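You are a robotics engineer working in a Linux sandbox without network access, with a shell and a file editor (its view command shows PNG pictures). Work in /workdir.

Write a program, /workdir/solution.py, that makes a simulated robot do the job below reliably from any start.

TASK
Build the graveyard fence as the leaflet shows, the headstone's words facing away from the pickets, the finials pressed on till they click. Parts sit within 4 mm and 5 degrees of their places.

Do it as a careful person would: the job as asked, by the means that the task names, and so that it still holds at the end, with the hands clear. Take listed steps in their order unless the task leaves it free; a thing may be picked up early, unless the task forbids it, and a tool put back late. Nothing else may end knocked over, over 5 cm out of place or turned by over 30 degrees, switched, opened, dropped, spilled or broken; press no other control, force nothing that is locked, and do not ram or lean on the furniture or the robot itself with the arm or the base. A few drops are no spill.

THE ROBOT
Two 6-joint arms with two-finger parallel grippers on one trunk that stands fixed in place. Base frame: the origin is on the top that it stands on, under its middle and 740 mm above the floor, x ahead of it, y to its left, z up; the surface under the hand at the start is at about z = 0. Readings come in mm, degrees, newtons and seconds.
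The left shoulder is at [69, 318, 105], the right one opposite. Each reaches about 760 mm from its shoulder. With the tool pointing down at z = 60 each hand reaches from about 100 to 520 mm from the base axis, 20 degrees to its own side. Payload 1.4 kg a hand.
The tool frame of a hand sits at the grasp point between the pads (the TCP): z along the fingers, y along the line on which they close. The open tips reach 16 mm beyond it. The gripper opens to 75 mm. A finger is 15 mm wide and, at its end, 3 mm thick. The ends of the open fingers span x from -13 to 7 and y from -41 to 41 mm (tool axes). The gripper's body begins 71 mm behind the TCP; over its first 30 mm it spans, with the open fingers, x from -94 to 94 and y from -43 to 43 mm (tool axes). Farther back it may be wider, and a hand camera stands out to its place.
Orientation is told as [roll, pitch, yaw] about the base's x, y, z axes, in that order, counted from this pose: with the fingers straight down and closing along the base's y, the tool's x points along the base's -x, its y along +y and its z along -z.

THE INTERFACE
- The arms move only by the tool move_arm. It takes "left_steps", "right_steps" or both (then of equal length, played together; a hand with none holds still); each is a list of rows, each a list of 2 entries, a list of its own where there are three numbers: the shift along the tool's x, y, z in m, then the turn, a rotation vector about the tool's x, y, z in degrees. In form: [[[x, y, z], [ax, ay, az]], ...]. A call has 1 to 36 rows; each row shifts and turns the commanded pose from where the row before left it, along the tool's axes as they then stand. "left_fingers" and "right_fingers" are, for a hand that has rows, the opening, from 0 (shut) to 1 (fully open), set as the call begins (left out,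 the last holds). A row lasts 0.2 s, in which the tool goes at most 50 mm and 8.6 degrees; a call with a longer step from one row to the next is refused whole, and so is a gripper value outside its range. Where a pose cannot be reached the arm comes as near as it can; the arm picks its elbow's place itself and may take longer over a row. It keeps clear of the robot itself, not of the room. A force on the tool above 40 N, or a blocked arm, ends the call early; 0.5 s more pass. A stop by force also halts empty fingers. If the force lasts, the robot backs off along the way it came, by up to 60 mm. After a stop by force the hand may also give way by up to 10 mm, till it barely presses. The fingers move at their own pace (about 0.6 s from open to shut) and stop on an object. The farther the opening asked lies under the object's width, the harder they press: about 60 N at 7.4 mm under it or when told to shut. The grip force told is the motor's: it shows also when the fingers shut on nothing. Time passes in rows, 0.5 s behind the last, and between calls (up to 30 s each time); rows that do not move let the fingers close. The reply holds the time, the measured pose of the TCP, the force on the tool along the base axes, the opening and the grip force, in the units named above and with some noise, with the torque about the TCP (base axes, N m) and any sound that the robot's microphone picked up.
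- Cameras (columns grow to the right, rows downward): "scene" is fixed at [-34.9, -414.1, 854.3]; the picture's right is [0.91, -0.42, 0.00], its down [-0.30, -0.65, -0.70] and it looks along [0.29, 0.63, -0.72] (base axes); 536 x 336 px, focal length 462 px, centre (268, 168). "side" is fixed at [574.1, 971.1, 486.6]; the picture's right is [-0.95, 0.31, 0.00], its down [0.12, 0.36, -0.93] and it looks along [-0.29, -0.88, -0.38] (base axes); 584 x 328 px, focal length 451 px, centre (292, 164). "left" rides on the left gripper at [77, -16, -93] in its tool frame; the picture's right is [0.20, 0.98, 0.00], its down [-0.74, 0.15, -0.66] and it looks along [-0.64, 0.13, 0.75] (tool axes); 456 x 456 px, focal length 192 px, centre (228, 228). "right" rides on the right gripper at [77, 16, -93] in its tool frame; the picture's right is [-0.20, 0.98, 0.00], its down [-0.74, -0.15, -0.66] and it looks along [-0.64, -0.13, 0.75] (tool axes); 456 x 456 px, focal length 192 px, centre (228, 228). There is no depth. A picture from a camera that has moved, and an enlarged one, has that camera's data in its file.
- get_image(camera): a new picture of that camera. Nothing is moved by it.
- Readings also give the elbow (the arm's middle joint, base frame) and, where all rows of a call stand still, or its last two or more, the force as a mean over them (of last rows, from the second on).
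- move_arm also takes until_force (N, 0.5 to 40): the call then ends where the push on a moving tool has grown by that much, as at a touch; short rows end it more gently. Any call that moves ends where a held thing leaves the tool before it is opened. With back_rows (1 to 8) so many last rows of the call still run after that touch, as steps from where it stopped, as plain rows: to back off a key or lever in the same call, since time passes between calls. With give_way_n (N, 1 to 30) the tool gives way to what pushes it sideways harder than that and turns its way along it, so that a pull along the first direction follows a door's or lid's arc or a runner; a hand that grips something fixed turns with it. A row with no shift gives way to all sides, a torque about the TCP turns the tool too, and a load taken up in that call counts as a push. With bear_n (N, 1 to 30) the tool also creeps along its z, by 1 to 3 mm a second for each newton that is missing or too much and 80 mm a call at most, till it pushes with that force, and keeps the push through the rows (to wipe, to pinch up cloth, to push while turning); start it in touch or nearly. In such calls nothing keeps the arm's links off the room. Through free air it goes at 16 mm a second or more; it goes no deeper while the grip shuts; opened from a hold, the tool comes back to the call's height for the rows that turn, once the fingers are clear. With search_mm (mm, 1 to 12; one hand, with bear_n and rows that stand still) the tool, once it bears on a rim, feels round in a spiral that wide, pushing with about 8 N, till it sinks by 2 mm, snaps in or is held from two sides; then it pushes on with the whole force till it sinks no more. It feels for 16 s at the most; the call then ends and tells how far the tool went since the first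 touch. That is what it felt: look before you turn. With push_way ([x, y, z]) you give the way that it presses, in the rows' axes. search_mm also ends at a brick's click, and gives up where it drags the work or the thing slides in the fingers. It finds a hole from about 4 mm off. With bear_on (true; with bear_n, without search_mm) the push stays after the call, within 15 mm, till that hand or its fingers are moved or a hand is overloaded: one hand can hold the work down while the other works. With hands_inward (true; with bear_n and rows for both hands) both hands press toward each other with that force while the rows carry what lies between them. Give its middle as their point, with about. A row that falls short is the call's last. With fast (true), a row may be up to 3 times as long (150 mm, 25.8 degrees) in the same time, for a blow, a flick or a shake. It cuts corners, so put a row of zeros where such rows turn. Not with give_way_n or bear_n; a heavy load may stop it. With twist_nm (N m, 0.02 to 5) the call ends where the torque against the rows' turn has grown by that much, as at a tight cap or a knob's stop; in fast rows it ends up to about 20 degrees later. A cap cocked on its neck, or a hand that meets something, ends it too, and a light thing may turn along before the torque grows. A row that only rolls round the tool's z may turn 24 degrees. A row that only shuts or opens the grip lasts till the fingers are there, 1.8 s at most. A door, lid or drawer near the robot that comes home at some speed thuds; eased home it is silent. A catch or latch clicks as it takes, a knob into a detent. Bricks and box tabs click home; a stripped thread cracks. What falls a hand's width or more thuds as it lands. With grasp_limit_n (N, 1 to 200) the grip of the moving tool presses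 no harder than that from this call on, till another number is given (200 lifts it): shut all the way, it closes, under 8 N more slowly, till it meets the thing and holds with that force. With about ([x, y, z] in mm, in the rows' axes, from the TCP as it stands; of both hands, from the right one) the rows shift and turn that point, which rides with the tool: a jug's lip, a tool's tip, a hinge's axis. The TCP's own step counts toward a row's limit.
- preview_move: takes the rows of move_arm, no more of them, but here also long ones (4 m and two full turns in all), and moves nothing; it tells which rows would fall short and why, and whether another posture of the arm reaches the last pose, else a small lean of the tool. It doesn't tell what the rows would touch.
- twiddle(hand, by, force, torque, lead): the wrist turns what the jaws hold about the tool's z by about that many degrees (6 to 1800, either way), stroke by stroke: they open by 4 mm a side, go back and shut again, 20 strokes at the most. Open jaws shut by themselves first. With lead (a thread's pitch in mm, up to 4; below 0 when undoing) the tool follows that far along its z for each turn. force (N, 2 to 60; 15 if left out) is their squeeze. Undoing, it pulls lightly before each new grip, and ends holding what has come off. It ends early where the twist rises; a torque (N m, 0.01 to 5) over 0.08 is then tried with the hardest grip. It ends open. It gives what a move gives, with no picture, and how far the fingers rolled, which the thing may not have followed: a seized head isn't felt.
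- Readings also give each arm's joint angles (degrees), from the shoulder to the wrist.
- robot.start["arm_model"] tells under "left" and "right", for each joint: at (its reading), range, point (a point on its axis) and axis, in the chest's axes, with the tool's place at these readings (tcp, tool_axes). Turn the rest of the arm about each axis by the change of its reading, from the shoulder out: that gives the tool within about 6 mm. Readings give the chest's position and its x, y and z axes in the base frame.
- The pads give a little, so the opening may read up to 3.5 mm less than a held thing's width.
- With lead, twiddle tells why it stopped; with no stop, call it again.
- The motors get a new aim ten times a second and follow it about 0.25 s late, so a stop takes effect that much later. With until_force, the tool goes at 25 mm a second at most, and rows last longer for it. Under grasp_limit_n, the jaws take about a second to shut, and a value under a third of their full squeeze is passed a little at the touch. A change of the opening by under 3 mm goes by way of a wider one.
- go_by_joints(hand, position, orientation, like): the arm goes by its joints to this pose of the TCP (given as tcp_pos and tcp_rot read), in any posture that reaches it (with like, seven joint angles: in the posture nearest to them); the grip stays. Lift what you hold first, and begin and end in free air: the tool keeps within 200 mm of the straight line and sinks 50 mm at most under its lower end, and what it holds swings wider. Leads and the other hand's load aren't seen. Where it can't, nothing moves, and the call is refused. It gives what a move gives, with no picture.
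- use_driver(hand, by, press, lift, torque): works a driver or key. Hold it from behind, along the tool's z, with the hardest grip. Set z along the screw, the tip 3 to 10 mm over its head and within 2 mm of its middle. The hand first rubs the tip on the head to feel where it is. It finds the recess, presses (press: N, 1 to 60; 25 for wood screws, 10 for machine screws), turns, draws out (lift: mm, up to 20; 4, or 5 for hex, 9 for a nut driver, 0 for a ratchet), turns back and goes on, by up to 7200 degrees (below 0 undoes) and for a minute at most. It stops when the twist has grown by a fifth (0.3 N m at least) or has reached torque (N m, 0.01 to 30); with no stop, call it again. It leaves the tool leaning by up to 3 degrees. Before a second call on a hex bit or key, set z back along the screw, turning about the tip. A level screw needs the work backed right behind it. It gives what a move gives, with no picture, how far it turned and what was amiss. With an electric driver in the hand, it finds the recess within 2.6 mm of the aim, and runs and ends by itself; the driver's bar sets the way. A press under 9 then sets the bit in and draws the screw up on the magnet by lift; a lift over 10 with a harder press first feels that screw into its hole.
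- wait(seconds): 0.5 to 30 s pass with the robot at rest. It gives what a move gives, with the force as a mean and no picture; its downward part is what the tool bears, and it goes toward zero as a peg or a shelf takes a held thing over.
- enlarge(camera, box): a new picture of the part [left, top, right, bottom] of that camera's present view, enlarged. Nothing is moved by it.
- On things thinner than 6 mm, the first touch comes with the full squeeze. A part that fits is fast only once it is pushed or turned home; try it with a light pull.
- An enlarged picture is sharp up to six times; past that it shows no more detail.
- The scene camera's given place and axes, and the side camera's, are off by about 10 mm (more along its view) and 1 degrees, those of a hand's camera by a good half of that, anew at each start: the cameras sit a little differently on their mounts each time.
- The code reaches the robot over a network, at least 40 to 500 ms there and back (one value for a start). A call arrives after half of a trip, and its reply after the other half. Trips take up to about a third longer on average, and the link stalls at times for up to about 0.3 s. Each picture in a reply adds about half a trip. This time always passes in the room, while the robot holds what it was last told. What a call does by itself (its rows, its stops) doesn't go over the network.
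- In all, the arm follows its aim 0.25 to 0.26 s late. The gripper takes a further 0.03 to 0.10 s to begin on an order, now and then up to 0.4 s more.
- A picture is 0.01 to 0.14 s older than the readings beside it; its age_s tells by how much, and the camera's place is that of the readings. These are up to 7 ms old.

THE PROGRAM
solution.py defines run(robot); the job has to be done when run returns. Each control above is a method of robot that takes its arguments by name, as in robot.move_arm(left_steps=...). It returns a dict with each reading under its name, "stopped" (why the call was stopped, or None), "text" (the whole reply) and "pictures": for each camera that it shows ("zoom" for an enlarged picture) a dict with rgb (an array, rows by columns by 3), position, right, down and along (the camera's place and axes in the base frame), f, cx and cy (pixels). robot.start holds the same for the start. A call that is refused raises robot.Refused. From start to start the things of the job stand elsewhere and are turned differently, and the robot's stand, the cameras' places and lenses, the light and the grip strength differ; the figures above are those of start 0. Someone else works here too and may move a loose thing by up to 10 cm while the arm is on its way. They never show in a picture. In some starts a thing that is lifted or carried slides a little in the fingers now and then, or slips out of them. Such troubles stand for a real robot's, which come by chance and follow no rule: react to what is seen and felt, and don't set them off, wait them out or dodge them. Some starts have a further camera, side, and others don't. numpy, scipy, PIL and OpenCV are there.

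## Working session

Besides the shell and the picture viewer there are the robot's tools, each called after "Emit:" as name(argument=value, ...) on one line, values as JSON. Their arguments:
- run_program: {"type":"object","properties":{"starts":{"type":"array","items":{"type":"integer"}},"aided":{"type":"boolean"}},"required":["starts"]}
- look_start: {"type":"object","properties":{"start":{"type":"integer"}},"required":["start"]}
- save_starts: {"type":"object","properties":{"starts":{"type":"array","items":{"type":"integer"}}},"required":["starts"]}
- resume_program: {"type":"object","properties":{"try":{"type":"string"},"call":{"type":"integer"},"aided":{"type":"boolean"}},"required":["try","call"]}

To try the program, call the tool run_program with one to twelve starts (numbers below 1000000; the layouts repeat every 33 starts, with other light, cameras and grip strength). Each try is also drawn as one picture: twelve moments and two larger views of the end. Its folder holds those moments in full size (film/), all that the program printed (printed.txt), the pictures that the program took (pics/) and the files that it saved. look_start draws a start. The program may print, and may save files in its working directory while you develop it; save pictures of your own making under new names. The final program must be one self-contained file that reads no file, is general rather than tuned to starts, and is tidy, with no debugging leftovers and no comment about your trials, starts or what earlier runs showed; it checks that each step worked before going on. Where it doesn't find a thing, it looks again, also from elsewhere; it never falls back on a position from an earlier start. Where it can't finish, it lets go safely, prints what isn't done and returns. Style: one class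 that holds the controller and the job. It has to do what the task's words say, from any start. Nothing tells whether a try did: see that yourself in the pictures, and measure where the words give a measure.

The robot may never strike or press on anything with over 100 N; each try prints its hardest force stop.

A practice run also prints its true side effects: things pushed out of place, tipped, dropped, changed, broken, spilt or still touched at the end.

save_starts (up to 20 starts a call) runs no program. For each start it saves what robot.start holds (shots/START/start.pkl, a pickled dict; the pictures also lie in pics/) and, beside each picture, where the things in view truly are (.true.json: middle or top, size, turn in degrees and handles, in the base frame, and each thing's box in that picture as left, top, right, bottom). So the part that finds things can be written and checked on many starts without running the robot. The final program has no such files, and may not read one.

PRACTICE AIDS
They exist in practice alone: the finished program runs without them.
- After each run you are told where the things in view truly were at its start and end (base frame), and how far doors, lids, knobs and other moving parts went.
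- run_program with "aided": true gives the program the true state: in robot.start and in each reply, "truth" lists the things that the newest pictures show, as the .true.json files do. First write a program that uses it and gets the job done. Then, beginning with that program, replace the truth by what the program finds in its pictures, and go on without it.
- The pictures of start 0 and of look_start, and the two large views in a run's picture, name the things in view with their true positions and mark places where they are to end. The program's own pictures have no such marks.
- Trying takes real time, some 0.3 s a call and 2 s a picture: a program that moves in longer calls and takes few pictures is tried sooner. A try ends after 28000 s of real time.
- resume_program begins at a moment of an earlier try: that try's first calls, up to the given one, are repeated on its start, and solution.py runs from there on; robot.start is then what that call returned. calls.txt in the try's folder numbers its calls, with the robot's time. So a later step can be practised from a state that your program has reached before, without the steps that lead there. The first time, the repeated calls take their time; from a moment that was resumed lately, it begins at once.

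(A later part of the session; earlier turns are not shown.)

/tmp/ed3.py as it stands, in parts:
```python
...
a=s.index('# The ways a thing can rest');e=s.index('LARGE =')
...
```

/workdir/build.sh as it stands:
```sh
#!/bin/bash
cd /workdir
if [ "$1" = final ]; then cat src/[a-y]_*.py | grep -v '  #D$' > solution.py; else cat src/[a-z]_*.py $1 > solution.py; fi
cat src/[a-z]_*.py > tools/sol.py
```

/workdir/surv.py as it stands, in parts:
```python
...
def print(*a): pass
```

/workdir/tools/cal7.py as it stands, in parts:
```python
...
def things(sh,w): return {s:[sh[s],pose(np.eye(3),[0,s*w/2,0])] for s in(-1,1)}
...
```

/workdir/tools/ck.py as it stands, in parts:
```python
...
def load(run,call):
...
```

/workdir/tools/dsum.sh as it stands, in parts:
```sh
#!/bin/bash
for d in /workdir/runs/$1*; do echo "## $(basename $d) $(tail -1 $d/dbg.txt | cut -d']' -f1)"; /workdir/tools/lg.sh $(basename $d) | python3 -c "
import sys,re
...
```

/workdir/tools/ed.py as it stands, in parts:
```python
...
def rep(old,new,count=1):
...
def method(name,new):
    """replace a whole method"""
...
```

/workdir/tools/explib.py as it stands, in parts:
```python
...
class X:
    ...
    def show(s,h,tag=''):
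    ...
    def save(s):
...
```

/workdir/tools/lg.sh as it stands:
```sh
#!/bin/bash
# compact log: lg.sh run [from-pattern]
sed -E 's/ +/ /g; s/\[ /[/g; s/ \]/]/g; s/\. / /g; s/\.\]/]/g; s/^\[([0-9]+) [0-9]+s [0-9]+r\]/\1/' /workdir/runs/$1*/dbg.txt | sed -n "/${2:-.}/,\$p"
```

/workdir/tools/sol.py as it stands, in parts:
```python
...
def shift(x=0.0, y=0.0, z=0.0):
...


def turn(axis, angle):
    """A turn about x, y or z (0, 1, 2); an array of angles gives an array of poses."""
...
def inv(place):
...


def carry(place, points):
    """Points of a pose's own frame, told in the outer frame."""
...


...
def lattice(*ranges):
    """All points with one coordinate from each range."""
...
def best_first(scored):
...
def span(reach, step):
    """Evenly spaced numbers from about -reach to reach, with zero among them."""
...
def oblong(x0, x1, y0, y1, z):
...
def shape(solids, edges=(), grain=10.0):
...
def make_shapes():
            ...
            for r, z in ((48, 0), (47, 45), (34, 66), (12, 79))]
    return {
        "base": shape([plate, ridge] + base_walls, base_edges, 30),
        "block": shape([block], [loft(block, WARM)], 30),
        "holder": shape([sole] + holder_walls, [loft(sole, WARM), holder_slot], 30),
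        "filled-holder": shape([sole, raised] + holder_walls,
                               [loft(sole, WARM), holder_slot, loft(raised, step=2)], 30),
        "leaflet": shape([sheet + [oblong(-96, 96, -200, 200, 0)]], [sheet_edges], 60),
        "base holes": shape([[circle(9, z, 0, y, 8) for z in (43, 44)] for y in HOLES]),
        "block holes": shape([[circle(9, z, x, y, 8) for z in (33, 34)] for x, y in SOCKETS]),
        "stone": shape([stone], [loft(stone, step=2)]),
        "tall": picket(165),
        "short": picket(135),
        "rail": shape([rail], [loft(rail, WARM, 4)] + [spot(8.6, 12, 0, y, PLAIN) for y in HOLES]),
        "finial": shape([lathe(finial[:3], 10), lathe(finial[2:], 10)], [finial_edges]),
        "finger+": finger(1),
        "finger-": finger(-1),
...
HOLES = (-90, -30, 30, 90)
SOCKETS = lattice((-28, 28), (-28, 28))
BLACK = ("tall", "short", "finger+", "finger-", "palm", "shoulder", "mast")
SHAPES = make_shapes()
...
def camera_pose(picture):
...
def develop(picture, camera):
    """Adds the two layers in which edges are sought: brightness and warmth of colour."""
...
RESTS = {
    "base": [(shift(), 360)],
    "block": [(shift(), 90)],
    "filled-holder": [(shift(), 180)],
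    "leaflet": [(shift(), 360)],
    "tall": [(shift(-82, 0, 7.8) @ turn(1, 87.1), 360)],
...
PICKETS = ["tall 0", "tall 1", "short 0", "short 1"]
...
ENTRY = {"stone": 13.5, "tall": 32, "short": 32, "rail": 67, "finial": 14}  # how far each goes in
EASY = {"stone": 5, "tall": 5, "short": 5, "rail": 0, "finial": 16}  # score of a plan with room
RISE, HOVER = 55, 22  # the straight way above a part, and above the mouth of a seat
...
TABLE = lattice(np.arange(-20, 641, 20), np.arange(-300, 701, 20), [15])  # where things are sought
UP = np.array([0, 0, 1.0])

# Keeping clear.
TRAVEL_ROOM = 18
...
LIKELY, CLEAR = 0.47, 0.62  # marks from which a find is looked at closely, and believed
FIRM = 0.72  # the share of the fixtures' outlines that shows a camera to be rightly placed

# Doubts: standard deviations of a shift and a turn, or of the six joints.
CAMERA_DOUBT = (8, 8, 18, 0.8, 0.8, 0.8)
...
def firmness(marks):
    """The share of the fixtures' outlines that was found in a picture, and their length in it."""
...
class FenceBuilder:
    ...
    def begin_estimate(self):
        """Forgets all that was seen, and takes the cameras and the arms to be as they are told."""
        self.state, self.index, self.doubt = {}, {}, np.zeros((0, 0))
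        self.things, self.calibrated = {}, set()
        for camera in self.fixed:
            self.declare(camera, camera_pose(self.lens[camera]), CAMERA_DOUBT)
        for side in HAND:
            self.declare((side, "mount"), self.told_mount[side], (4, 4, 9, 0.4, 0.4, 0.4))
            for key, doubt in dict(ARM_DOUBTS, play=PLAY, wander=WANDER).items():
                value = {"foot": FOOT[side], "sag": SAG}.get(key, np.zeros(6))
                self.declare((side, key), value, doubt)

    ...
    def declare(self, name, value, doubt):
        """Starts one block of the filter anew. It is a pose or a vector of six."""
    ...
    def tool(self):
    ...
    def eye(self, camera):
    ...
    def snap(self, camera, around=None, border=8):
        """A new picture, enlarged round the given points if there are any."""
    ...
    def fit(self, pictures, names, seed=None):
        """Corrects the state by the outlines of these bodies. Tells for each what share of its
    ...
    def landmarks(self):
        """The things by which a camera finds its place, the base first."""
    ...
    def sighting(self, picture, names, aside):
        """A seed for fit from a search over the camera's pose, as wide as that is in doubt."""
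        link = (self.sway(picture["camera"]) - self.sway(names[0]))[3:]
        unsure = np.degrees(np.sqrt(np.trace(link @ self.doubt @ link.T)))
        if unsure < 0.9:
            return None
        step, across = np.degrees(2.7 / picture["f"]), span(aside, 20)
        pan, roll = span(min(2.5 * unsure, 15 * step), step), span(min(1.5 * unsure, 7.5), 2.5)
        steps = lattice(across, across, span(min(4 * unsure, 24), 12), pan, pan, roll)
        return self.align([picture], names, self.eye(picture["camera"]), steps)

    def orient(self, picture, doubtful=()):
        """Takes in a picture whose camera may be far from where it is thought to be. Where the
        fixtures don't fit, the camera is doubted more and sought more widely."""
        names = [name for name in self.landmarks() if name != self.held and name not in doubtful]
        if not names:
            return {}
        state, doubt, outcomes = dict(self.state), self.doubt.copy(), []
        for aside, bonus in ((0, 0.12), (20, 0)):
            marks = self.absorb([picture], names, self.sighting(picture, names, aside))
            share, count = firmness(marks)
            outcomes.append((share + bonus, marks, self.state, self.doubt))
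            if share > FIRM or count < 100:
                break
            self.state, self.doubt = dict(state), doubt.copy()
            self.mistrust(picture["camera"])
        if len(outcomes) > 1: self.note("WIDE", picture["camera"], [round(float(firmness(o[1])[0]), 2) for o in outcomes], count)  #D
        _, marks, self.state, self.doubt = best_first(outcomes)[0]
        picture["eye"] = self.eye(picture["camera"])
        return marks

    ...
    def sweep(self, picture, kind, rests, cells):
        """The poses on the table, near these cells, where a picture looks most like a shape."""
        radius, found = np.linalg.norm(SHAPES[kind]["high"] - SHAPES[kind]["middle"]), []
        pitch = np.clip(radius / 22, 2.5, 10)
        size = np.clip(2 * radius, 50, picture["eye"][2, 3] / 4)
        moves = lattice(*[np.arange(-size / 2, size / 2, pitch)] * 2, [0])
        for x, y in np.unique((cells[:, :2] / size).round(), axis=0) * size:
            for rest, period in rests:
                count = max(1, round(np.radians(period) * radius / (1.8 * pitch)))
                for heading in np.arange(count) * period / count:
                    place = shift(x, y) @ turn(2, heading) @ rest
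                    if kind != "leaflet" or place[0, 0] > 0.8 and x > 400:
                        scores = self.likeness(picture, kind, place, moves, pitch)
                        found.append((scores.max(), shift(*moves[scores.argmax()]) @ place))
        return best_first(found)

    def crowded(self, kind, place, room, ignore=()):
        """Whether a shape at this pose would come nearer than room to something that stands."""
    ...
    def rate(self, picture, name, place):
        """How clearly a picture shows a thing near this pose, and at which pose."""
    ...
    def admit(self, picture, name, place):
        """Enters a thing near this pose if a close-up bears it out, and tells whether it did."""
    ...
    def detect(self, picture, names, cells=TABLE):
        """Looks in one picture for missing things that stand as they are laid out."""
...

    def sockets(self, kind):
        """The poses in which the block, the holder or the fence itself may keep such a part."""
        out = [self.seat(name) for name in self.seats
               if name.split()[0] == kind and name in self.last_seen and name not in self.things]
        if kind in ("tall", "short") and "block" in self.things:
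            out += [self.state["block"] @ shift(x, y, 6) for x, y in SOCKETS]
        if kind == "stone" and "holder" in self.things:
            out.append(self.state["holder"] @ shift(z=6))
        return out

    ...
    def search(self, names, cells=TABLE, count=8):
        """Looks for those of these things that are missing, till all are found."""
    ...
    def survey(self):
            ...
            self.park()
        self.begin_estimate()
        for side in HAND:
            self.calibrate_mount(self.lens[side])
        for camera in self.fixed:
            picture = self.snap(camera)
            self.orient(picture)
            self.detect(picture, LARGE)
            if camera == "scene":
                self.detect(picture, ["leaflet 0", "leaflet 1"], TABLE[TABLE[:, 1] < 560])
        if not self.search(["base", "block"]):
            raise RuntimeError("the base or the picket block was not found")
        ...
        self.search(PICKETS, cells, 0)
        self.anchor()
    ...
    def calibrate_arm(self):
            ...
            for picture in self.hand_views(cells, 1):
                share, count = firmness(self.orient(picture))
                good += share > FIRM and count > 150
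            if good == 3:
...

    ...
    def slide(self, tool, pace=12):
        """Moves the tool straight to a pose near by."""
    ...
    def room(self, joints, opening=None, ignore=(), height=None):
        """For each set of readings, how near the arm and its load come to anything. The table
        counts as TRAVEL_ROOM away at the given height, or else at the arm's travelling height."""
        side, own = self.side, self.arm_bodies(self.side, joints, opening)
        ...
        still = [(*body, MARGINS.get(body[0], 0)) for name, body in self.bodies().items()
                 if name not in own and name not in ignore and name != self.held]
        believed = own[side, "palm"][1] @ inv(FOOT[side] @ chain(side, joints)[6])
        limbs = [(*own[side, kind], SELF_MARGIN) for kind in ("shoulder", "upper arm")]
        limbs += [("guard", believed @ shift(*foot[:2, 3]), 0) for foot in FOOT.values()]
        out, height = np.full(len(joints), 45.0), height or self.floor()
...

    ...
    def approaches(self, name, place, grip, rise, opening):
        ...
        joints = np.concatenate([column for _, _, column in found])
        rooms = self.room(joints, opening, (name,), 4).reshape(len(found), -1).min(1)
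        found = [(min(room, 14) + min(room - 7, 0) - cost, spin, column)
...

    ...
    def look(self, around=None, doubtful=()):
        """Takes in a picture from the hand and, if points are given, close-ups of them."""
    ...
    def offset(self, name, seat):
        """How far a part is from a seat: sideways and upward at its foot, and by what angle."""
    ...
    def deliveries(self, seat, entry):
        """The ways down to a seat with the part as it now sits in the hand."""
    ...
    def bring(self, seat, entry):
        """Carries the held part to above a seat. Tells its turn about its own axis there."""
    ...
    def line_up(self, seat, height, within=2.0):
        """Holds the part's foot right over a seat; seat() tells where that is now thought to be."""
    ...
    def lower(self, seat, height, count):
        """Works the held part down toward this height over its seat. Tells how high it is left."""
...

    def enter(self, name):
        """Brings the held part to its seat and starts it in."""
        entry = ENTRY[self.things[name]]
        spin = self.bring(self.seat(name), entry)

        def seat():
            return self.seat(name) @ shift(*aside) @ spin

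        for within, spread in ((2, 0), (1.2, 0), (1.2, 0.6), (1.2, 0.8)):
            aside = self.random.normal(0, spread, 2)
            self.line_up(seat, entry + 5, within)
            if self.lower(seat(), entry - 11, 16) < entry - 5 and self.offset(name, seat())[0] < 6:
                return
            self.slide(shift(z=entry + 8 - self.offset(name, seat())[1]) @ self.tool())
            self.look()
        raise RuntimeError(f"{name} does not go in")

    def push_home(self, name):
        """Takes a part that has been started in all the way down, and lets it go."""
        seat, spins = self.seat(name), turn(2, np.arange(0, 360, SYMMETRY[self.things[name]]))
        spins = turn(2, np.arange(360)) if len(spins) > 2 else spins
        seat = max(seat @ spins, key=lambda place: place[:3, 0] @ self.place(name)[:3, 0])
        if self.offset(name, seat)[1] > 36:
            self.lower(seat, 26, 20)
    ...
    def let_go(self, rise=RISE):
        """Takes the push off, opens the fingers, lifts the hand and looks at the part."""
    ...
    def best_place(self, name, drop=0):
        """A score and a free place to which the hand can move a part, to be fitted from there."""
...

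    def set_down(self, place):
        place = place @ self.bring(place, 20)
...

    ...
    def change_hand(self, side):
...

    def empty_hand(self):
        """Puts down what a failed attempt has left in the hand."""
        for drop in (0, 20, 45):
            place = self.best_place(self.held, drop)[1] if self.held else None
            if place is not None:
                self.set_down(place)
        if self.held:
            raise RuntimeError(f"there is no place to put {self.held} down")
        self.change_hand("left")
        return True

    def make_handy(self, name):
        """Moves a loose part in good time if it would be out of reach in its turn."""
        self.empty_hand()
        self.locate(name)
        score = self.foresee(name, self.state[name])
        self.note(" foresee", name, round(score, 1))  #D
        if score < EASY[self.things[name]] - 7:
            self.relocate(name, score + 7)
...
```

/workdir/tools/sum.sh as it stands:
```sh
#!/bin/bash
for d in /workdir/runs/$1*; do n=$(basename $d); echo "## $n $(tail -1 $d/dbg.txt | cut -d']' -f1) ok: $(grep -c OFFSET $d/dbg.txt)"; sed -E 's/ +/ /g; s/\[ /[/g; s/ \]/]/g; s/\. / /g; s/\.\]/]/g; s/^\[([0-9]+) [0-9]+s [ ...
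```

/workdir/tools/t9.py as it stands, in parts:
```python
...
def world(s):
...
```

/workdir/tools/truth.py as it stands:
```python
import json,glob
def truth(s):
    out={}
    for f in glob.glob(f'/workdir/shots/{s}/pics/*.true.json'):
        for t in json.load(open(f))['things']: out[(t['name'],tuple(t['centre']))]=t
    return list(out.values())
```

View /workdir/v/a.png

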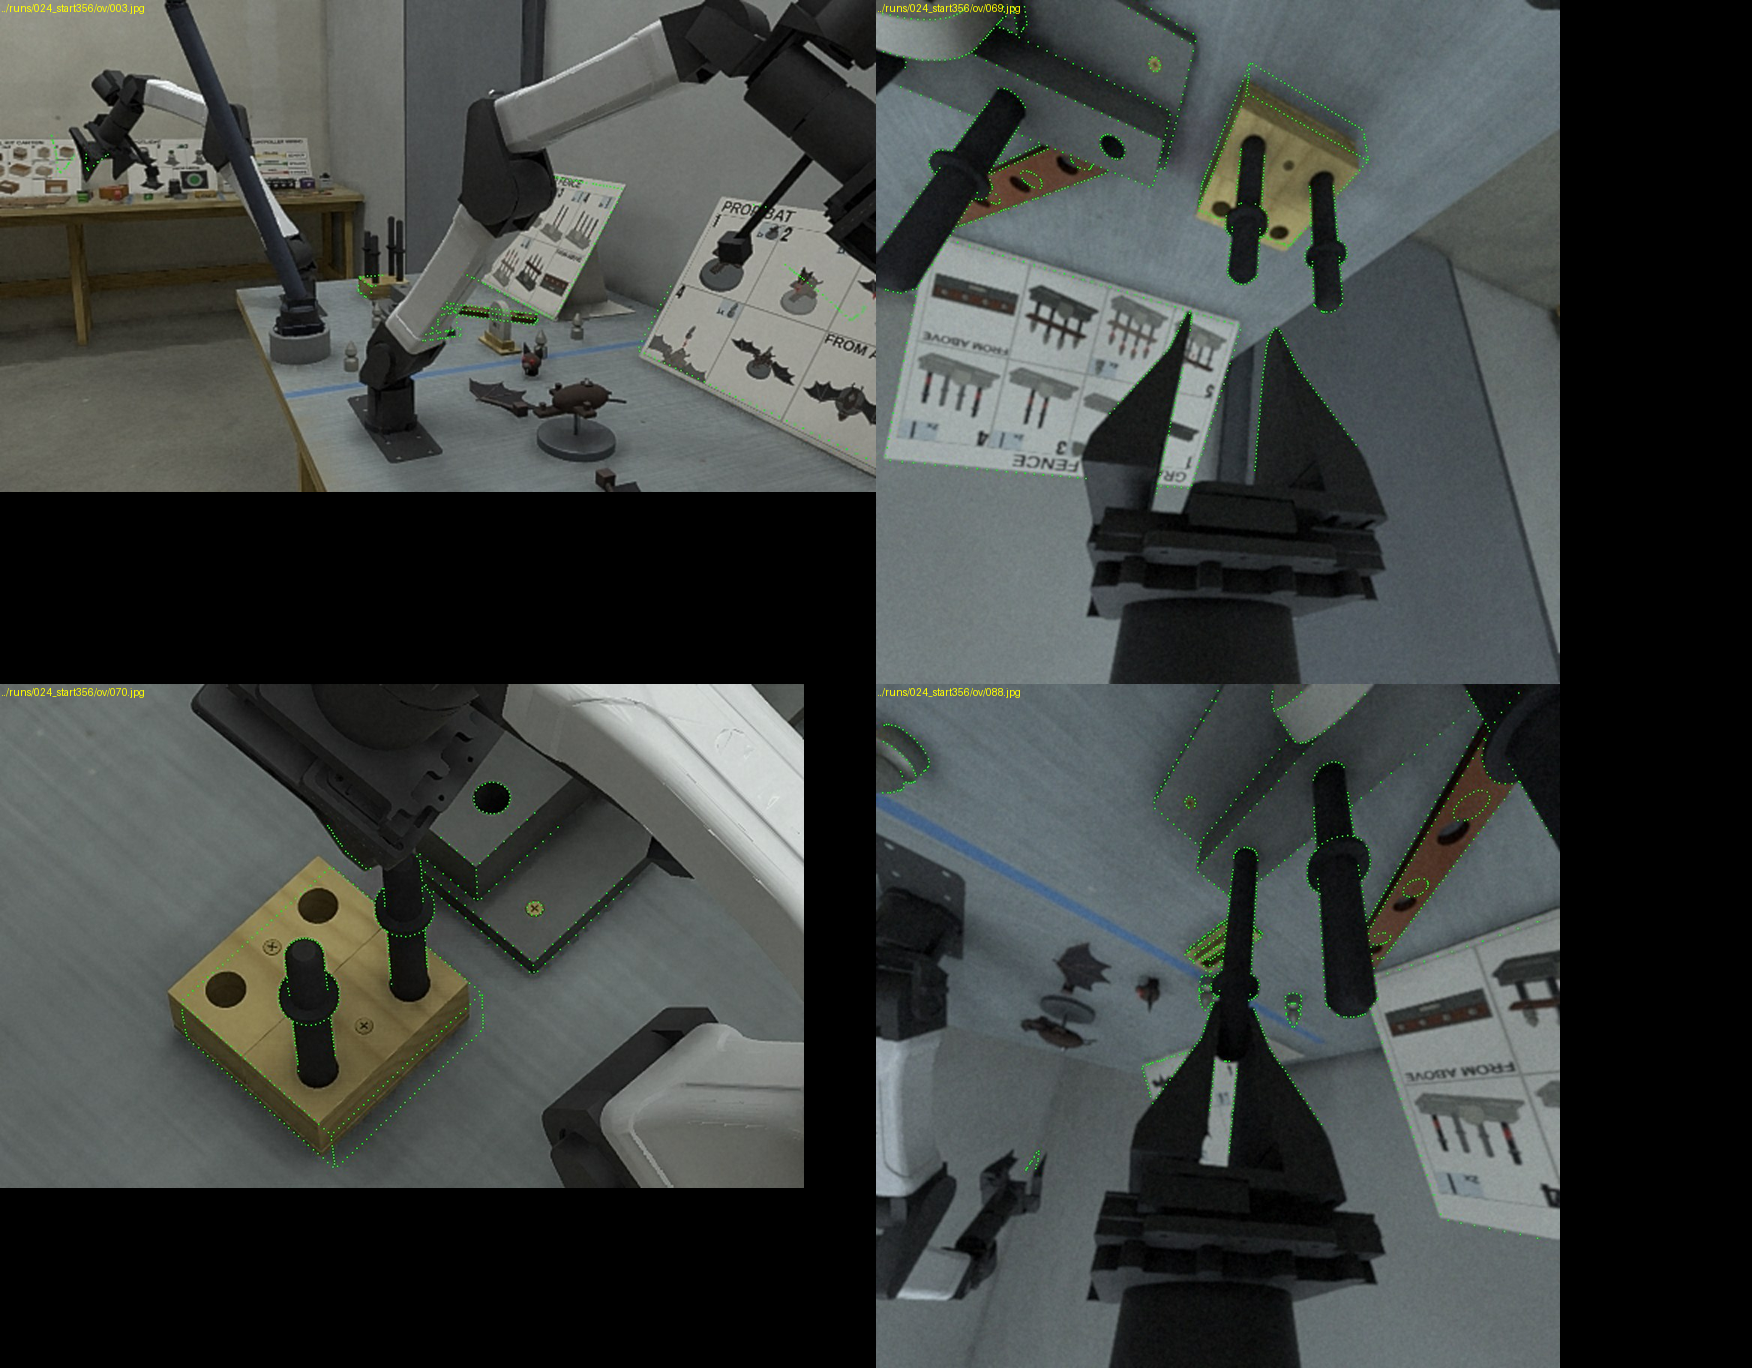

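```bash
cd /workdir && tools/sum.sh 024_start333 130 8; tools/lg.sh 024_start333 "===== stone" | sed '/===== tall/q' | grep -B1 -E " lower|MISHAP|inhand \[.*\] [0-9]" | grep -v "^--" | grep -v look | cut -c1-105 | head -36;  tools/lg.sh 024_start333 "===== stone" | grep look | sed -n '12,13p' | cut -c1-250; tools/py t16.py 021 022 024 | tail -8
```

```text
## 024_start333 [613 963s 1343r ok: 50
34 RELOCATE rail left 1 [360 340 0 0 0 5.7]
203 MISHAP stone does not go in 13.1 [221.5 135.1 83.9]
587 WIDE left [0.72, 0.78] 204.0
613 END []
100 inhand [-0.7 -0.2 -0.5 -0.3 -0.3 1.1] 13.1
117 line 1.6 [-1.6 -0.1 18.9 -0.1 0.3 0.1] inhand [-0.7 -0.1 -0.7 0.3 -0.6 0.9]
119 lower 2.5 [-0.6 -0.9 14.6 -0.5 -0.3 0.3] [-0.7, 2.7, 8.2] 13.1
147 lower 2.5 [0.4 -0.9 13.6 -0.7 -0.6 0.1] [-1.0, -0.1, 1.2] 13.1
165 line 1.1 [-1 -0.3 18.3 0 0.2 0.1] inhand [-0.7 -0.1 -0.8 0.5 -0.6 0.9]
167 lower 2.5 [-0.1 -1 14.5 -0.6 -0.2 0.5] [-1.0, 1.1, 9.2] 13.1
201 lower 2.5 [-1.3 -0.4 14.7 -0.7 -0.5 0.4] [-0.9, 2.0, 9.2] 13.1
203 MISHAP stone does not go in 13.1 [221.5 135.1 83.9]
224 line 1.1 [-0.6 -0.1 19.9 -0.2 0.1 0.2] inhand [-0.6 -0.1 -0.9 0.6 -0.5 0.9]
226 lower 2.5 [-0.1 0.3 5.3 0.1 -0 -0] [1.5, -0.6, 1.3] 13.1
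228 lower -4 [0.2 -0.2 0.7 -0.2 -0.4 -0.1] [0.1, -0.1, 3.6] 13.1
112 look [57, 58, 59] ['left', 'scene', 'side'] base:0.87/967 finial0:0.98/112 finial2:0.99/158 finial3:0.96/114 holder:0.84/271 stone:0.85/251 block:0.97/87 finial1:0.96/49 rail:1.00/28 short0:0.91/32 short1:0.53/15 tall0:1.00/31 tall1:1.00/14
115 look [60] ['left'] base:0.78/302 finial0:0.93/41 finial2:0.98/61 finial3:0.99/69 holder:0.82/57
stone 24 / 34 150:-0.5,-2.4 150:-0.8,-1.7 150:-1.5,-0.3 150:-0.9,-0.8 150:-1.8,-0.4 152:1.2,-0.1 333:-1.6,-0.1 333:-2.3,-1.1 333:-1.,-0.3 333:-1.,-0.9
tall 48 / 48 
short 46 / 56 164:-0.8,-1.4 164:0.4,-1.2 356:0.,-1.3 356:0.2,0.5 356:0.7,-0. 356:-0.7,0.3 356:-0.,-0.8 356:0.1,-0.6 356:-1.,0.6 356:-0.1,0.1
rail 22 / 22 
finial 88 / 88 
```

```bash
cd /workdir && python3 - <<'EOF'
import glob,re
import numpy as np
F=[];low=[]
per={}
for f in sorted(glob.glob('runs/02[124]_*/dbg.txt')):
    acc={}
    for l in open(f):
        if ' look ' not in l: continue
        m={n:(float(s),int(c)) for n,s,c in re.findall(r'([a-z0-9+-]+):([0-9.]+)/([0-9]+)',l)}
        fx=[m[k] for k in ('base','block','holder','filled-holder') if k in m]
        c=sum(x[1] for x in fx)
        for n,(s,k) in m.items():
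            if k>60: acc.setdefault(n,[]).append(s)
        if c>=100:
            s=sum(a*b for a,b in fx)/c; F.append(s)
            if s<0.58: low.append((f[5:17],l.split()[0],round(s,2),c))
    w=sorted((np.median(v),n) for n,v in acc.items() if len(v)>4)[:2]
    print(f[5:17],[(n,round(float(s),2)) for s,n in w],end=' | ')
print(); print(len(F),np.percentile(F,[0.2,1,5,25,50])); print(low)
EOF
tools/lg.sh 021_start164 | grep -A1 "rated leaf" | cut -c1-200; python3 - <<'EOF'
from PIL import Image
import glob
d='/workdir/runs/021_start164'
fs=sorted(glob.glob(d+'/film/*')); a,b=Image.open(fs[0]).convert('L'),Image.open(fs[-1]).convert('L')
out=Image.new('RGB',(1280,400)); out.paste(Image.merge('RGB',(a,b,b)),(0,0))
p=sorted(glob.glob(d+'/pics/*scene.png'))[1]; print(p); out.paste(Image.open(p),(640,0)); out.save('/workdir/v/a.png')
EOF
```

```text
021_start150 [('base', 0.91), ('finial0', 0.91)] | 021_start152 [('base', 0.93), ('short1', 0.93)] | 021_start156 [('base', 0.86), ('filled-holder', 0.89)] | 021_start159 [('finial2', 0.92), ('base', 0.93)] | 021_start160 [('base', 0.93), ('filled-holder', 0.93)] | 021_start161 [('base', 0.9), ('finial1', 0.95)] | 021_start162 [('stone', 0.92), ('short1', 0.94)] | 021_start163 [('finial1', 0.92), ('finial2', 0.93)] | 021_start164 [('short0', 0.94), ('base', 0.94)] | 022_start152 [('short1', 0.92), ('stone', 0.94)] | 022_start202 [('finial1', 0.93), ('finial2', 0.93)] | 022_start205 [('base', 0.91), ('short0', 0.92)] | 022_start206 [('finial3', 0.94), ('finial2', 0.95)] | 022_start212 [('base', 0.86), ('finial3', 0.88)] | 022_start215 [('base', 0.83), ('holder', 0.89)] | 022_start216 [('base', 0.91), ('finial0', 0.92)] | 022_start221 [('rail', 0.87), ('short1', 0.92)] | 024_start333 [('holder', 0.89), ('base', 0.9)] | 024_start346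 [('base', 0.9), ('finial2', 0.92)] | 024_start349 [('base', 0.88), ('filled-holder', 0.9)] | 024_start351 [('filled-holder', 0.94), ('base', 0.94)] | 024_start352 [('finial3', 0.93), ('base', 0.94)] | 024_start355 [('short1', 0.92), ('base', 0.93)] | 024_start356 [('block', 0.48), ('filled-holder', 0.72)] | 
3619 [0.5402878  0.680555   0.81961273 0.90158948 0.94      ]
[('021_start152', '[13', 0.54, 236), ('021_start156', '[13', 0.57, 523), ('021_start160', '[14', 0.32, 562), ('021_start163', '[332', 0.57, 105), ('021_start163', '[332', 0.56, 105), ('022_start152', '[13', 0.42, 226), ('024_start346', '[13', 0.45, 531), ('024_start346', '[13', 0.57, 483), ('024_start351', '[354', 0.55, 158), ('024_start352', '[13', 0.54, 492), ('024_start356', '[15', 0.25, 473), ('024_start356', '[15', 0.19, 551), ('024_start356', '[18', 0.37, 868), ('024_start356', '[120', 0.55, 377), ('024_start356', '[131', 0.5, 223)]
5 rated leaflet [(0.59, 0.67, 0.69, 113, 612, 227), (0.38, 0.42, 0.53, 117, 641, 216), (0.37, 0.42, 0.5, 116, 641, 216), (0.36, 0.45, 0.46, 108, 629, -459)]
5 close ('leaflet 0', 0.57, 0.63, 0.7, 115, 622, 221)
/workdir/runs/021_start164/pics/006_scene.png
```

View /workdir/v/a.png

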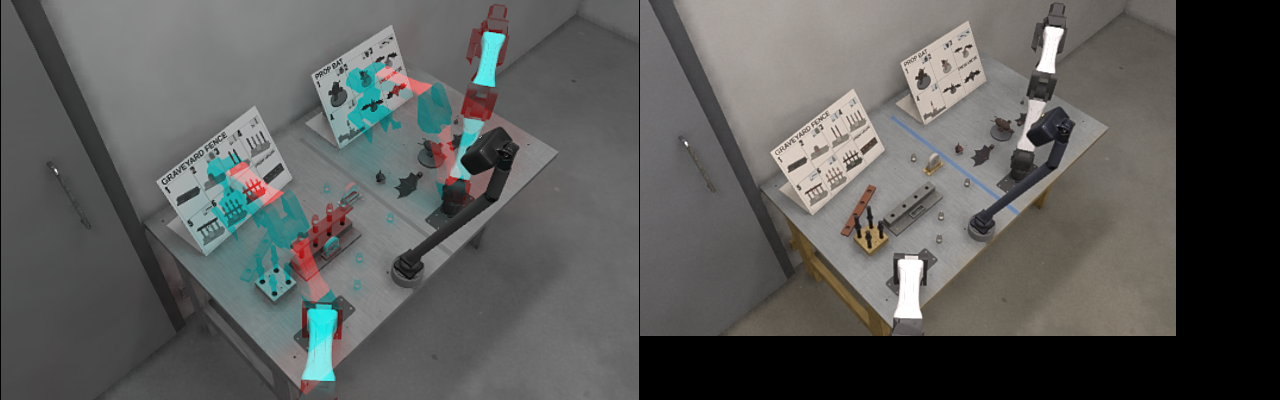

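```bash
cd /workdir && cat > /tmp/e2.py <<'EOF'
import sys; sys.path.insert(0,'/workdir/tools')
from ed import *
# --- leaflets
rep('''        "base holes":''','''        "strip": shape([[oblong(410, 750, -450, 450, 0), oblong(545, 750, -450, 450, 275)]],
                       grain=500),
        "base holes":''')
rep('''UP = np.array([0, 0, 1.0])
''','''STRIPS = {"leaflet 0": shift(y=250), "leaflet 1": shift(y=-450)}  # the table's far side, by halves
STRIP = lattice(np.arange(460, 701, 20), span(300, 20), [15])
UP = np.array([0, 0, 1.0])
''')
rep('''if kind != "leaflet" or place[0, 0] > 0.8 and x > 400:''','''if kind != "leaflet" or place[0, 0] > 0.8:  # a leaflet faces the robot''')
rep('''                self.detect(picture, ["leaflet 0", "leaflet 1"], TABLE[TABLE[:, 1] < 560])
''','''                self.find_leaflets(picture)
''')
rep('''    def sockets(self, kind):''','''    def find_leaflets(self, picture):
        """Looks for the leaflet in each half of the table's far side."""
        for name, strip in STRIPS.items():
            if name not in self.things:
                found = self.sweep(picture, "leaflet", RESTS["leaflet"], carry(strip, STRIP))
                guesses = [place for score, place in found if score > 0.25
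                           and place[0, 3] > 400 and abs(place[1, 3] - strip[1, 3]) < 330]
                rated = [self.rate(picture, name, place) for place in guesses[:8]]
                for _, place in best_first(rated)[:1]:
                    self.admit(picture, name, place)

    def sockets(self, kind):''')
rep('''        for camera in self.fixed:
            self.orient(self.snap(camera))
        if not self.search(PICKETS, cells):''','''        for camera in self.fixed:
            picture = self.snap(camera)
            if firmness(self.orient(picture))[0] > FIRM:
                self.find_leaflets(picture)
        if not self.search(PICKETS, cells):''')
rep('''        counts as TRAVEL_ROOM away at the given height, or else at the arm's travelling height."""''',
'''        counts as TRAVEL_ROOM away at the given height, or else at the arm's travelling height. A
        leaflet that has not been found counts as filling the whole strip in which it may stand."""''')
rep('''                 if name not in own and name not in ignore and name != self.held]
''','''                 if name not in own and name not in ignore and name != self.held]
        still += [("strip", strip, 0) for name, strip in STRIPS.items()
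                  if name not in self.things and "strip" not in ignore]
''')
rep('''self.room(joints, opening, (name,), 4)''','''self.room(joints, opening, (name, "strip"), 4)''')
# --- pictures that do not fit
rep('''FIRM = 0.72  # the share of the fixtures' outlines that shows a camera to be rightly placed
''','''FIRM, LOST = 0.72, 0.5  # shares of the fixtures' outlines: a camera rightly and wrongly placed
''')
method('absorb','''
    def absorb(self, pictures, names=None, seed=None, least=LOST):
        """Fits these things (or all), leaving out those that are not where they were thought.
        With less than the least share of the fixtures' outlines found, nothing is taken in."""
        names = self.landmarks() if names is None else names
        state, doubt = dict(self.state), self.doubt.copy()
        marks = self.fit(pictures, names, seed)
        share, count = firmness(marks)
        good = [name for name in marks if marks[name][0] > 0.55 and (share > least or count < 100)]
        if len(good) < len(marks):
            self.state, self.doubt = state, doubt
            if good:
                marks.update(self.fit(pictures, good, seed))
        for picture in pictures:
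            picture["eye"] = self.eye(picture["camera"])
        self.show(pictures, marks)  #D
        return marks
''')
rep('''span(aside, 20)
''','''span(aside, max(20, aside / 2))
''')
rep('''def orient(self, picture, doubtful=()):''','''def orient(self, picture, doubtful=(), least=LOST):''')
rep('''        for aside, bonus in ((0, 0.12), (20, 0)):
            marks = self.absorb([picture], names, self.sighting(picture, names, aside))
            share, count = firmness(marks)
            outcomes.append((share + bonus, marks, self.state, self.doubt))
            if share > FIRM or count < 100:''','''        for aside, bonus, enough in ((0, 0.12, FIRM), (20, 0, least), (60, 0, least)):
            marks = self.absorb([picture], names, self.sighting(picture, names, aside), least)
            share, count = firmness(marks)
            outcomes.append((share * min(1, count / 100) + bonus, marks, self.state, self.doubt))
            if share > enough or count < 100:''')
rep('''                share, count = firmness(self.orient(picture))
                good +=''','''                share, count = firmness(self.orient(picture, least=FIRM))
                good +=''')
# --- entering
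rep('''EASY = {''','''PROBE = {"stone": 0.3, "tall": 1.3, "short": 1.3, "rail": 1.3, "finial": 1.1}  # step of a new aim
EASY = {''')
method('enter','''
    def enter(self, name):
        """Brings the held part to its seat and starts it in. Each time that it lands on the rim,
        the aim moves on along a spiral and allows for how the part drifts as it comes down."""
        entry, probe, drift = ENTRY[self.things[name]], PROBE[self.things[name]], np.zeros(2)
        spin = self.bring(self.seat(name), entry)

        def seat():
            return self.seat(name) @ shift(*aim) @ spin

        for _ in range(6):
            count = self.misses[name, "rim"] % 12
            aim = turn(2, 137.5 * count)[:2, 0] * probe * np.sqrt(count) - drift
            self.line_up(seat, entry + 5, 1.2 if count else 2)
            if self.lower(seat(), entry - 11, 16) < entry - 5 and self.offset(name, seat())[0] < 6:
                return
            self.misses[name, "rim"] += 1
            landed = (inv(self.seat(name)) @ self.place(name))[:2, 3]
            drift = (drift + np.clip(landed - aim, -1.5, 1.5)) / 2
            self.slide(shift(z=entry + 8 - self.offset(name, seat())[1]) @ self.tool())
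            self.look()
        raise RuntimeError(f"{name} does not go in")
''')
# --- putting back
method('set_down','''
    def set_down(self, place, depth=0):
        """Stands the held part on the table, or in a socket of this depth, and lets it go."""
        place = place @ self.bring(place, max(depth, 20))
        self.line_up(lambda: place, depth + 7)
        if self.lower(place, -2, 14 + depth // 2) > 12 and depth:
            raise RuntimeError(f"{self.held} does not go back into its socket")
        self.let_go()
''')
method('empty_hand','''
    def empty_hand(self):
        """Puts down what a failed attempt has left in the hand: a picket back in the block if it
        can go there, anything else on the table."""
        name = self.held
        for socket in self.sockets(self.things[name]) if name in PICKETS else ():
            if (self.held and not self.crowded(self.things[name], socket, 0, (name, "block"))
                    and self.deliveries(socket, SOCKET_DEPTH)):
                self.set_down(socket, SOCKET_DEPTH)
        for drop in (0, 20, 45):
            place = self.best_place(name, drop)[1] if self.held else None
            if place is not None:
                self.set_down(place)
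        if self.held:
            raise RuntimeError(f"there is no place to put {name} down")
        self.change_hand("left")
        return True
''')
rep('''SOCKETS = lattice((-28, 28), (-28, 28))
''','''SOCKETS, SOCKET_DEPTH = lattice((-28, 28), (-28, 28)), 28
''')
EOF
python3 /tmp/e2.py && ./build.sh && cat tools/resume.sh; cat tools/t9.py | head -40; ls runs/024_start356/pics | sed -n 9,40p | grep png | tr '\n' ' '; cat runs/024_start356/pics/*_left.json | head -c 900
```

```text
#!/bin/bash
# resume.sh run call [python statement]
f=$(ls /workdir/runs/$1*/ck_$(printf %04d $2).pkl)
cat > /tmp/res.py <<EOT
def run(robot):
    b = FenceBuilder.__new__(FenceBuilder); b.__dict__.update(pickle.load(open("$f", "rb")))
    b.robot, b.reply = _Counter(robot), robot.start; _N[1] = $2
    $3
    b.work(); b.park(); b.note("END", b.undone())
EOT
/workdir/build.sh /tmp/res.py
from ck import *
import sys
from truth import truth
def world(s):
    class R: start=pickle.load(open(f'../shots/{s}/start.pkl','rb')); Refused=KeyboardInterrupt
    b=FenceBuilder(R);T=truth(s);b.note=lambda *a:0
    b.joints['right']=np.array([-55,0,90,60,90,0.]);b.joints['left']=np.array([-75,-10,90,60,90,0.])
    ys=[t['centre'][1] for t in T if 'picket' in t['name']];by=(min(ys)+max(ys))/2
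    b.put('base',shift(256,by-205),[0]*6);b.put('block',shift(250,by),[0]*6);b.put('holder',shift(330,by-410),[0]*6);b.put('stone',shift(330,by-410,6),[0]*6)
    for n,x,y in zip(PICKETS,(278,278,222,222),(-28,28,-28,28)): b.put(n,shift(x,by+y,6),[0]*6)
    k=0
    for t in T:
        P=shift(*t['centre'][:2])@turn(2,t['yaw']+90)
        if t['name']=='finial' and k<4: b.put(f'finial {k}',P,[0]*6);k+=1
        if 'rail' in t['name']: b.put('rail',P,[0]*6)
        if t['name']=='fence leaflet': b.put('leaflet 0',P,[0]*6)
    b.read_leaflet();return b
if __name__=='__main__':
  for s in map(int,sys.argv[1:]):
    b=world(s)
    for n in FINIALS:
        p=b.state[n][:2,3]
        if np.hypot(*(p-[60,300]))>145: continue
        o=f"{s} {p.round()} f={b.foresee(n,b.state[n]):.0f}"
        for b.side in HAND:
            t0=time.time();pl=b.plans(n,shift(330,-130),20)
            if pl:
                sc,g,col=pl[0];o+=f" | {b.side[0]} s{sc:.0f} room {b.room(np.array(col),g['opening'],(n,),1).min():.0f} cant {untwist(g['cant'])[3]:.0f} tilt {np.degrees(np.arcsin(-g['pose'][2,0])):.0f} op {g['opening']} {col[-1].round()} {time.time()-t0:.0f}s"
        b.side='left';print(o.replace('  ',' ').replace('. ',' '),flush=True)
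006_scene.png 007_zoom.png 009_side.png 010_zoom.png 011_zoom.png 013_zoom.png 014_zoom.png 015_zoom.png 020_left.png 024_left.png 028_left.png 032_left.png 037_scene.png 038_side.png 039_zoom.png 040_zoom.png {"position": [323.0, 278.8, 219.3], "right": [-0.2014, 0.9793, -0.0214], "down": [0.7326, 0.1652, 0.6603], "along": [0.6501, 0.1174, -0.7508], "f": 192.0, "cx": 228.0, "cy": 228.0, "age_s": 0.054}{"position": [342.9, 183.2, 237.8], "right": [0.9117, 0.405, -0.0692], "down": [0.2511, -0.4157, 0.8742], "along": [0.3253, -0.8144, -0.4806], "f": 192.0, "cx": 228.0, "cy": 228.0, "age_s": 0.053}{"position": [153.7, 192.5, 268.4], "right": [-0.0198, 0.9972, -0.0729], "down": [0.4717, 0.0736, 0.8786], "along": [0.8815, -0.0171, -0.4719], "f": 192.0, "cx": 228.0, "cy": 228.0, "age_s": 0.026}{"position": [273.6, 257.8, 250.4], "right": [0.9162, 0.3982, -0.0448], "down": [0.2712, -0.5338, 0.8009], "along": [0.295, -0.7459, -0.5971], "f": 192.0, "cx": 228.0, "cy": 228.0, "age_s": 0.047}{"position": [245.0, 203.0, 267.9], "right": [0.6095, 0.7898, -0.0691], "down": [0.4765, -0.2953, 0.8282], "along":
```

```bash
cd /workdir && cat > tools/t31.py <<'EOF'
from t9 import *
import json
from PIL import Image
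def tr(s):
    out={}
    for k in [s%33,s%33+33]+[int(os.path.basename(d)) for d in glob.glob('../shots/*') if int(os.path.basename(d))%33==s%33]:
        try:
            for t in truth(k):
                if 'leaflet' in t['name']: out['leaflet 0' if 'fence' in t['name'] else 'leaflet 1']=np.array(t['centre'][:2])
        except Exception: pass
    return out
for d in sorted(glob.glob('../runs/02[01234]_*'))[int(sys.argv[1])::2]:
    s=int(d.split('start')[1]); o=str(s)
    for cam in ('scene','side'):
        fs=[f for f in sorted(glob.glob(d+f'/pics/*_{cam}.png')) if '000_' not in f]
        if not fs: continue
        b=world(0); b.things={}; b.joints=dict(b.parking)
        p=json.load(open(fs[0][:-3]+'json')); p['rgb']=np.array(Image.open(fs[0]).convert('RGB'))
        p=develop(p,cam); b.lens[cam]=p; b.declare(cam,camera_pose(p),CAMERA_DOUBT); p['eye']=b.eye(cam)
        t0=time.time(); b.find_leaflets(p); T=tr(s)
        o+=f' | {cam[:2]} '+' '.join((str((b.state[n][:2,3]-T.get(n,0)).round().astype(int).tolist()).replace(' ','') if n in b.things else '-') for n in STRIPS)
    print(o,end=' ;; ',flush=True)
EOF
tools/py t31.py 0 > /tmp/a0 & tools/py t31.py 1 > /tmp/a1; wait; cat /tmp/a0 /tmp/a1
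```

```text
106 | sc [10,-11] - | si - - ;; 124 | sc [-9,46] [5,55] | si [8,-15] - ;; 18 | sc - [-1,-14] | si [4,2] [22,114] ;; 400013 | sc [-5,-1] [7,-10] | si [-21,29] [-35,53] ;; 70007 | sc [21,-23] [12,-17] | si [6,-2] [11,-4] ;; 150 | sc [3,20] [7,28] | si [-14,4] [-20,15] ;; 156 | sc [49,-7] - | si [6,-8] [9,3] ;; 160 | sc [-18,-7] [-9,-1] | si [-7,4] [-14,13] ;; 162 | sc [545,275] [-10,4] | si [550,306] [-3,41] ;; 164 | sc [-53,23] [-64,35] | si - [-14,13] ;; 202 | sc [567,268] - | si [571,275] [-8,0] ;; 206 | sc [618,315] - | si [597,301] [-9,-16] ;; 215 | sc [13,9] - | si [8,-4] [10,8] ;; 221 | sc - [2,15] | si - [-14,51] ;; 331 | sc [603,340] [13,5] | si [566,358] [-27,26] ;; 333 | sc [1,14] - | si [3,6] [5,14] ;; 336 | sc [595,252] [-6,21] | si [600,224] [-6,4] ;; 340 | sc [-22,-11] [-26,-8] | si [21,-32] [9,0] ;; 342 | sc [14,15] - | si [-17,4] [-20,10] ;; 345 | sc [12,-11] - | si [-27,-32] [-24,-16] ;; 346 | sc [560,312] - | si - [-22,18] ;; 351 | sc [9,-3] - | si [-41,-41] [-36,-29] ;; 355 | sc [-26,1] [-31,12] | si [17,7] - ;; 111 | sc [-5,36] - | si - [-6,-6] ;; 14 | sc [36,-28] [9,-10] | si [-10,1] [-19,8] ;; 20 | sc - [21,-16] | si [47,-76] [55,-97] ;; 700016 | sc [20,-19] [25,-27] | si [-27,21] - ;; 90009 | sc [7,-1] [15,0] | si [10,3] [8,9] ;; 152 | sc - [-26,23] | si [-9,23] - ;; 159 | sc [539,227] [22,-12] | si [498,220] [-13,-14] ;; 161 | sc [598,341] [-13,-5] | si [606,348] [9,-8] ;; 163 | sc [592,306] - | si [605,296] [3,-14] ;; 152 | sc - [-26,27] | si [-9,23] - ;; 205 | sc [-27,-7] - | si [-4,28] [-9,52] ;; 212 | sc [-8,6] [-17,14] | si [-2,15] [0,25] ;; 216 | sc [-15,16] [-11,25] | si [1,12] [1,-3] ;; 330 | sc [585,144] [-16,-6] | si [678,383] - ;; 332 | sc [-15,-3] [-1,5] | si [-5,13] - ;; 335 | sc [595,329] - | si [610,326] [-8,1] ;; 339 |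 sc [-50,1] - | si [0,-20] - ;; 341 | sc [20,11] [29,16] | si [-8,0] [-9,6] ;; 343 | sc [0,-39] - | si [16,12] [22,-20] ;; 333 | sc [5,13] - | si [3,6] [5,14] ;; 349 | sc [629,300] - | si [646,296] [38,15] ;; 352 | sc [648,245] [12,-8] | si [624,213] [-5,-1] ;; 356 | sc [52,-11] [61,-7] | si [6,-97] - ;; 
```

```bash
cd /workdir && sed -e "s#^for d in sorted(glob.glob.*#for d in [glob.glob(f'../runs/02[0-4]_start{k}')[0] for k in (18,221,20,152,330,356,355)]:#" -e "s#b.joints=dict(b.parking)#b.joints=dict(b.parking); b.joints['left']=b.raised(60 if s in (18,221,20,152) else 135,480); b.note=lambda *a: a[0]=='found' and print(a[1],a[2],a[3],end=' ')#" -e "s#end=' ;; '#end='\\\\n'#" tools/t31.py > tools/t32.py; tools/py t32.py
```

```text
leaflet 0 scene 0.79 leaflet 1 scene 0.73 leaflet 0 side 0.83 leaflet 1 side 0.71 18 | sc [0,-15] [9,-47] | si [4,2] [22,114]
leaflet 0 scene 0.65 leaflet 1 scene 0.8 leaflet 1 side 0.83 221 | sc [-2,13] [21,-11] | si - [-29,37]
leaflet 0 scene 0.78 leaflet 1 scene 0.84 leaflet 0 side 0.75 leaflet 1 side 0.78 20 | sc [10,-15] [19,-8] | si [-10,-31] [46,-91]
leaflet 0 scene 0.83 leaflet 1 scene 0.83 leaflet 0 side 0.85 leaflet 1 side 0.76 152 | sc [-32,20] [-24,26] | si [-5,25] [-2,33]
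leaflet 0 scene 0.89 leaflet 1 scene 0.81 leaflet 0 side 0.77 330 | sc [585,144] [-16,-6] | si [678,383] -
leaflet 0 scene 0.89 leaflet 1 scene 0.87 leaflet 0 side 0.66 356 | sc [52,-11] [61,-7] | si [6,-97] -
leaflet 0 scene 0.88 leaflet 1 scene 0.85 leaflet 0 side 0.87 355 | sc [-27,0] [-32,10] | si [17,7] -
```

```bash
cd /workdir && python3 - <<'EOF'
import sys; sys.path.insert(0,'/workdir/tools')
from ed import *
rep('''            if firmness(self.orient(picture))[0] > FIRM:
                self.find_leaflets(picture)
''','''            self.orient(picture)
            self.find_leaflets(picture)
''')
rep('''            if camera == "scene":
                self.find_leaflets(picture)
''','''            self.find_leaflets(picture)
''')
rep('''        """Looks for the leaflet in each half of the table's far side."""
        for name, strip in STRIPS.items():
            if name not in self.things:''','''        """Looks for the leaflet in each half of the table's far side, so as to keep clear of it.
        Only the scene camera is sure to face the printed side."""
        for name, strip in STRIPS.items():
            if name not in self.things and picture["camera"] == "scene":''')
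EOF
./build.sh; (nohup tools/py t17.py 8 > /tmp/t17_8.txt 2>&1 &); (nohup tools/py t17.py 9 > /tmp/t17_9.txt 2>&1 &); sleep 5; ls runs/024_start356/ck_*; tools/resume.sh 024_start356 149
```

```text
runs/024_start356/ck_0036.pkl
runs/024_start356/ck_0079.pkl
runs/024_start356/ck_0115.pkl
runs/024_start356/ck_0149.pkl
runs/024_start356/ck_0205.pkl
runs/024_start356/ck_0261.pkl
runs/024_start356/ck_0262.pkl
runs/024_start356/ck_0263.pkl
runs/024_start356/ck_0264.pkl
runs/024_start356/ck_0265.pkl
runs/024_start356/ck_0266.pkl
runs/024_start356/ck_0267.pkl
runs/024_start356/ck_0268.pkl
runs/024_start356/ck_0269.pkl
runs/024_start356/ck_0270.pkl
runs/024_start356/ck_0271.pkl
runs/024_start356/ck_0272.pkl
runs/024_start356/ck_0273.pkl
runs/024_start356/ck_0274.pkl
runs/024_start356/ck_0275.pkl
runs/024_start356/ck_0276.pkl
runs/024_start356/ck_0277.pkl
runs/024_start356/ck_0278.pkl
runs/024_start356/ck_0279.pkl
runs/024_start356/ck_0280.pkl
runs/024_start356/ck_0281.pkl
runs/024_start356/ck_0282.pkl
```

Emit:
resume_program(try="024_start356", call=149, aided=true)

```text
start 356: the program ran to its end; ended at 1242 s after 582 calls; force stops 0; side effects: none; picture: runs/025_start356/film.png
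truly, at the start (base frame, mm): short picket middle [222.0, 353.0, 74.0], turned -90.0 degrees; tall picket middle [278.0, 353.0, 89.0], turned -90.0 degrees; tall picket middle [278.0, 297.0, 89.0], turned -81.0 degrees; short picket middle [222.0, 297.0, 74.0], turned -90.0 degrees; fence cross rail middle [377.0, 102.0, 6.0], turned -47.0 degrees; small headstone middle [330.0, -85.0, 44.0], turned -90.0 degrees; finial middle [482.0, -96.0, 24.0], turned -170.0 degrees; finial middle [370.0, -157.0, 24.0], turned 168.0 degrees; finial middle [62.0, -96.0, 24.0], turned 0.0 degrees; finial middle [165.0, 98.0, 24.0], turned -16.0 degrees; bat head middle [312.0, -223.0, 25.0], turned -150.0 degrees; right bat wing middle [234.0, -277.0, 8.0], turned 180.0 degrees; fence leaflet middle [592.0, 206.0, 133.0], turned -91.0 degrees; bat body middle [257.0, -435.0, 42.0], turned 180.0 degrees; bat leaflet middle [614.0, -435.0, 133.0], turned -90.0 degrees
truly, at the end (base frame, mm): short picket middle [222.0, 353.0, 74.0], turned -90.0 degrees; tall picket middle [256.0, 150.0, 95.0], turned -152.0 degrees; tall picket middle [256.0, 90.0, 95.0], turned -135.0 degrees; short picket middle [256.0, 30.0, 80.0], turned -171.0 degrees; fence cross rail middle [377.0, 102.0, 6.0], turned -47.0 degrees; small headstone middle [216.0, 120.0, 50.0], turned -90.0 degrees; finial middle [482.0, -96.0, 24.0], turned -170.0 degrees; finial middle [370.0, -157.0, 24.0], turned 168.0 degrees; finial middle [62.0, -96.0, 24.0], turned 0.0 degrees; finial middle [165.0, 98.0, 24.0], turned -16.0 degrees; bat body middle [257.0, -435.0, 42.0], turned 180.0 degrees
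```

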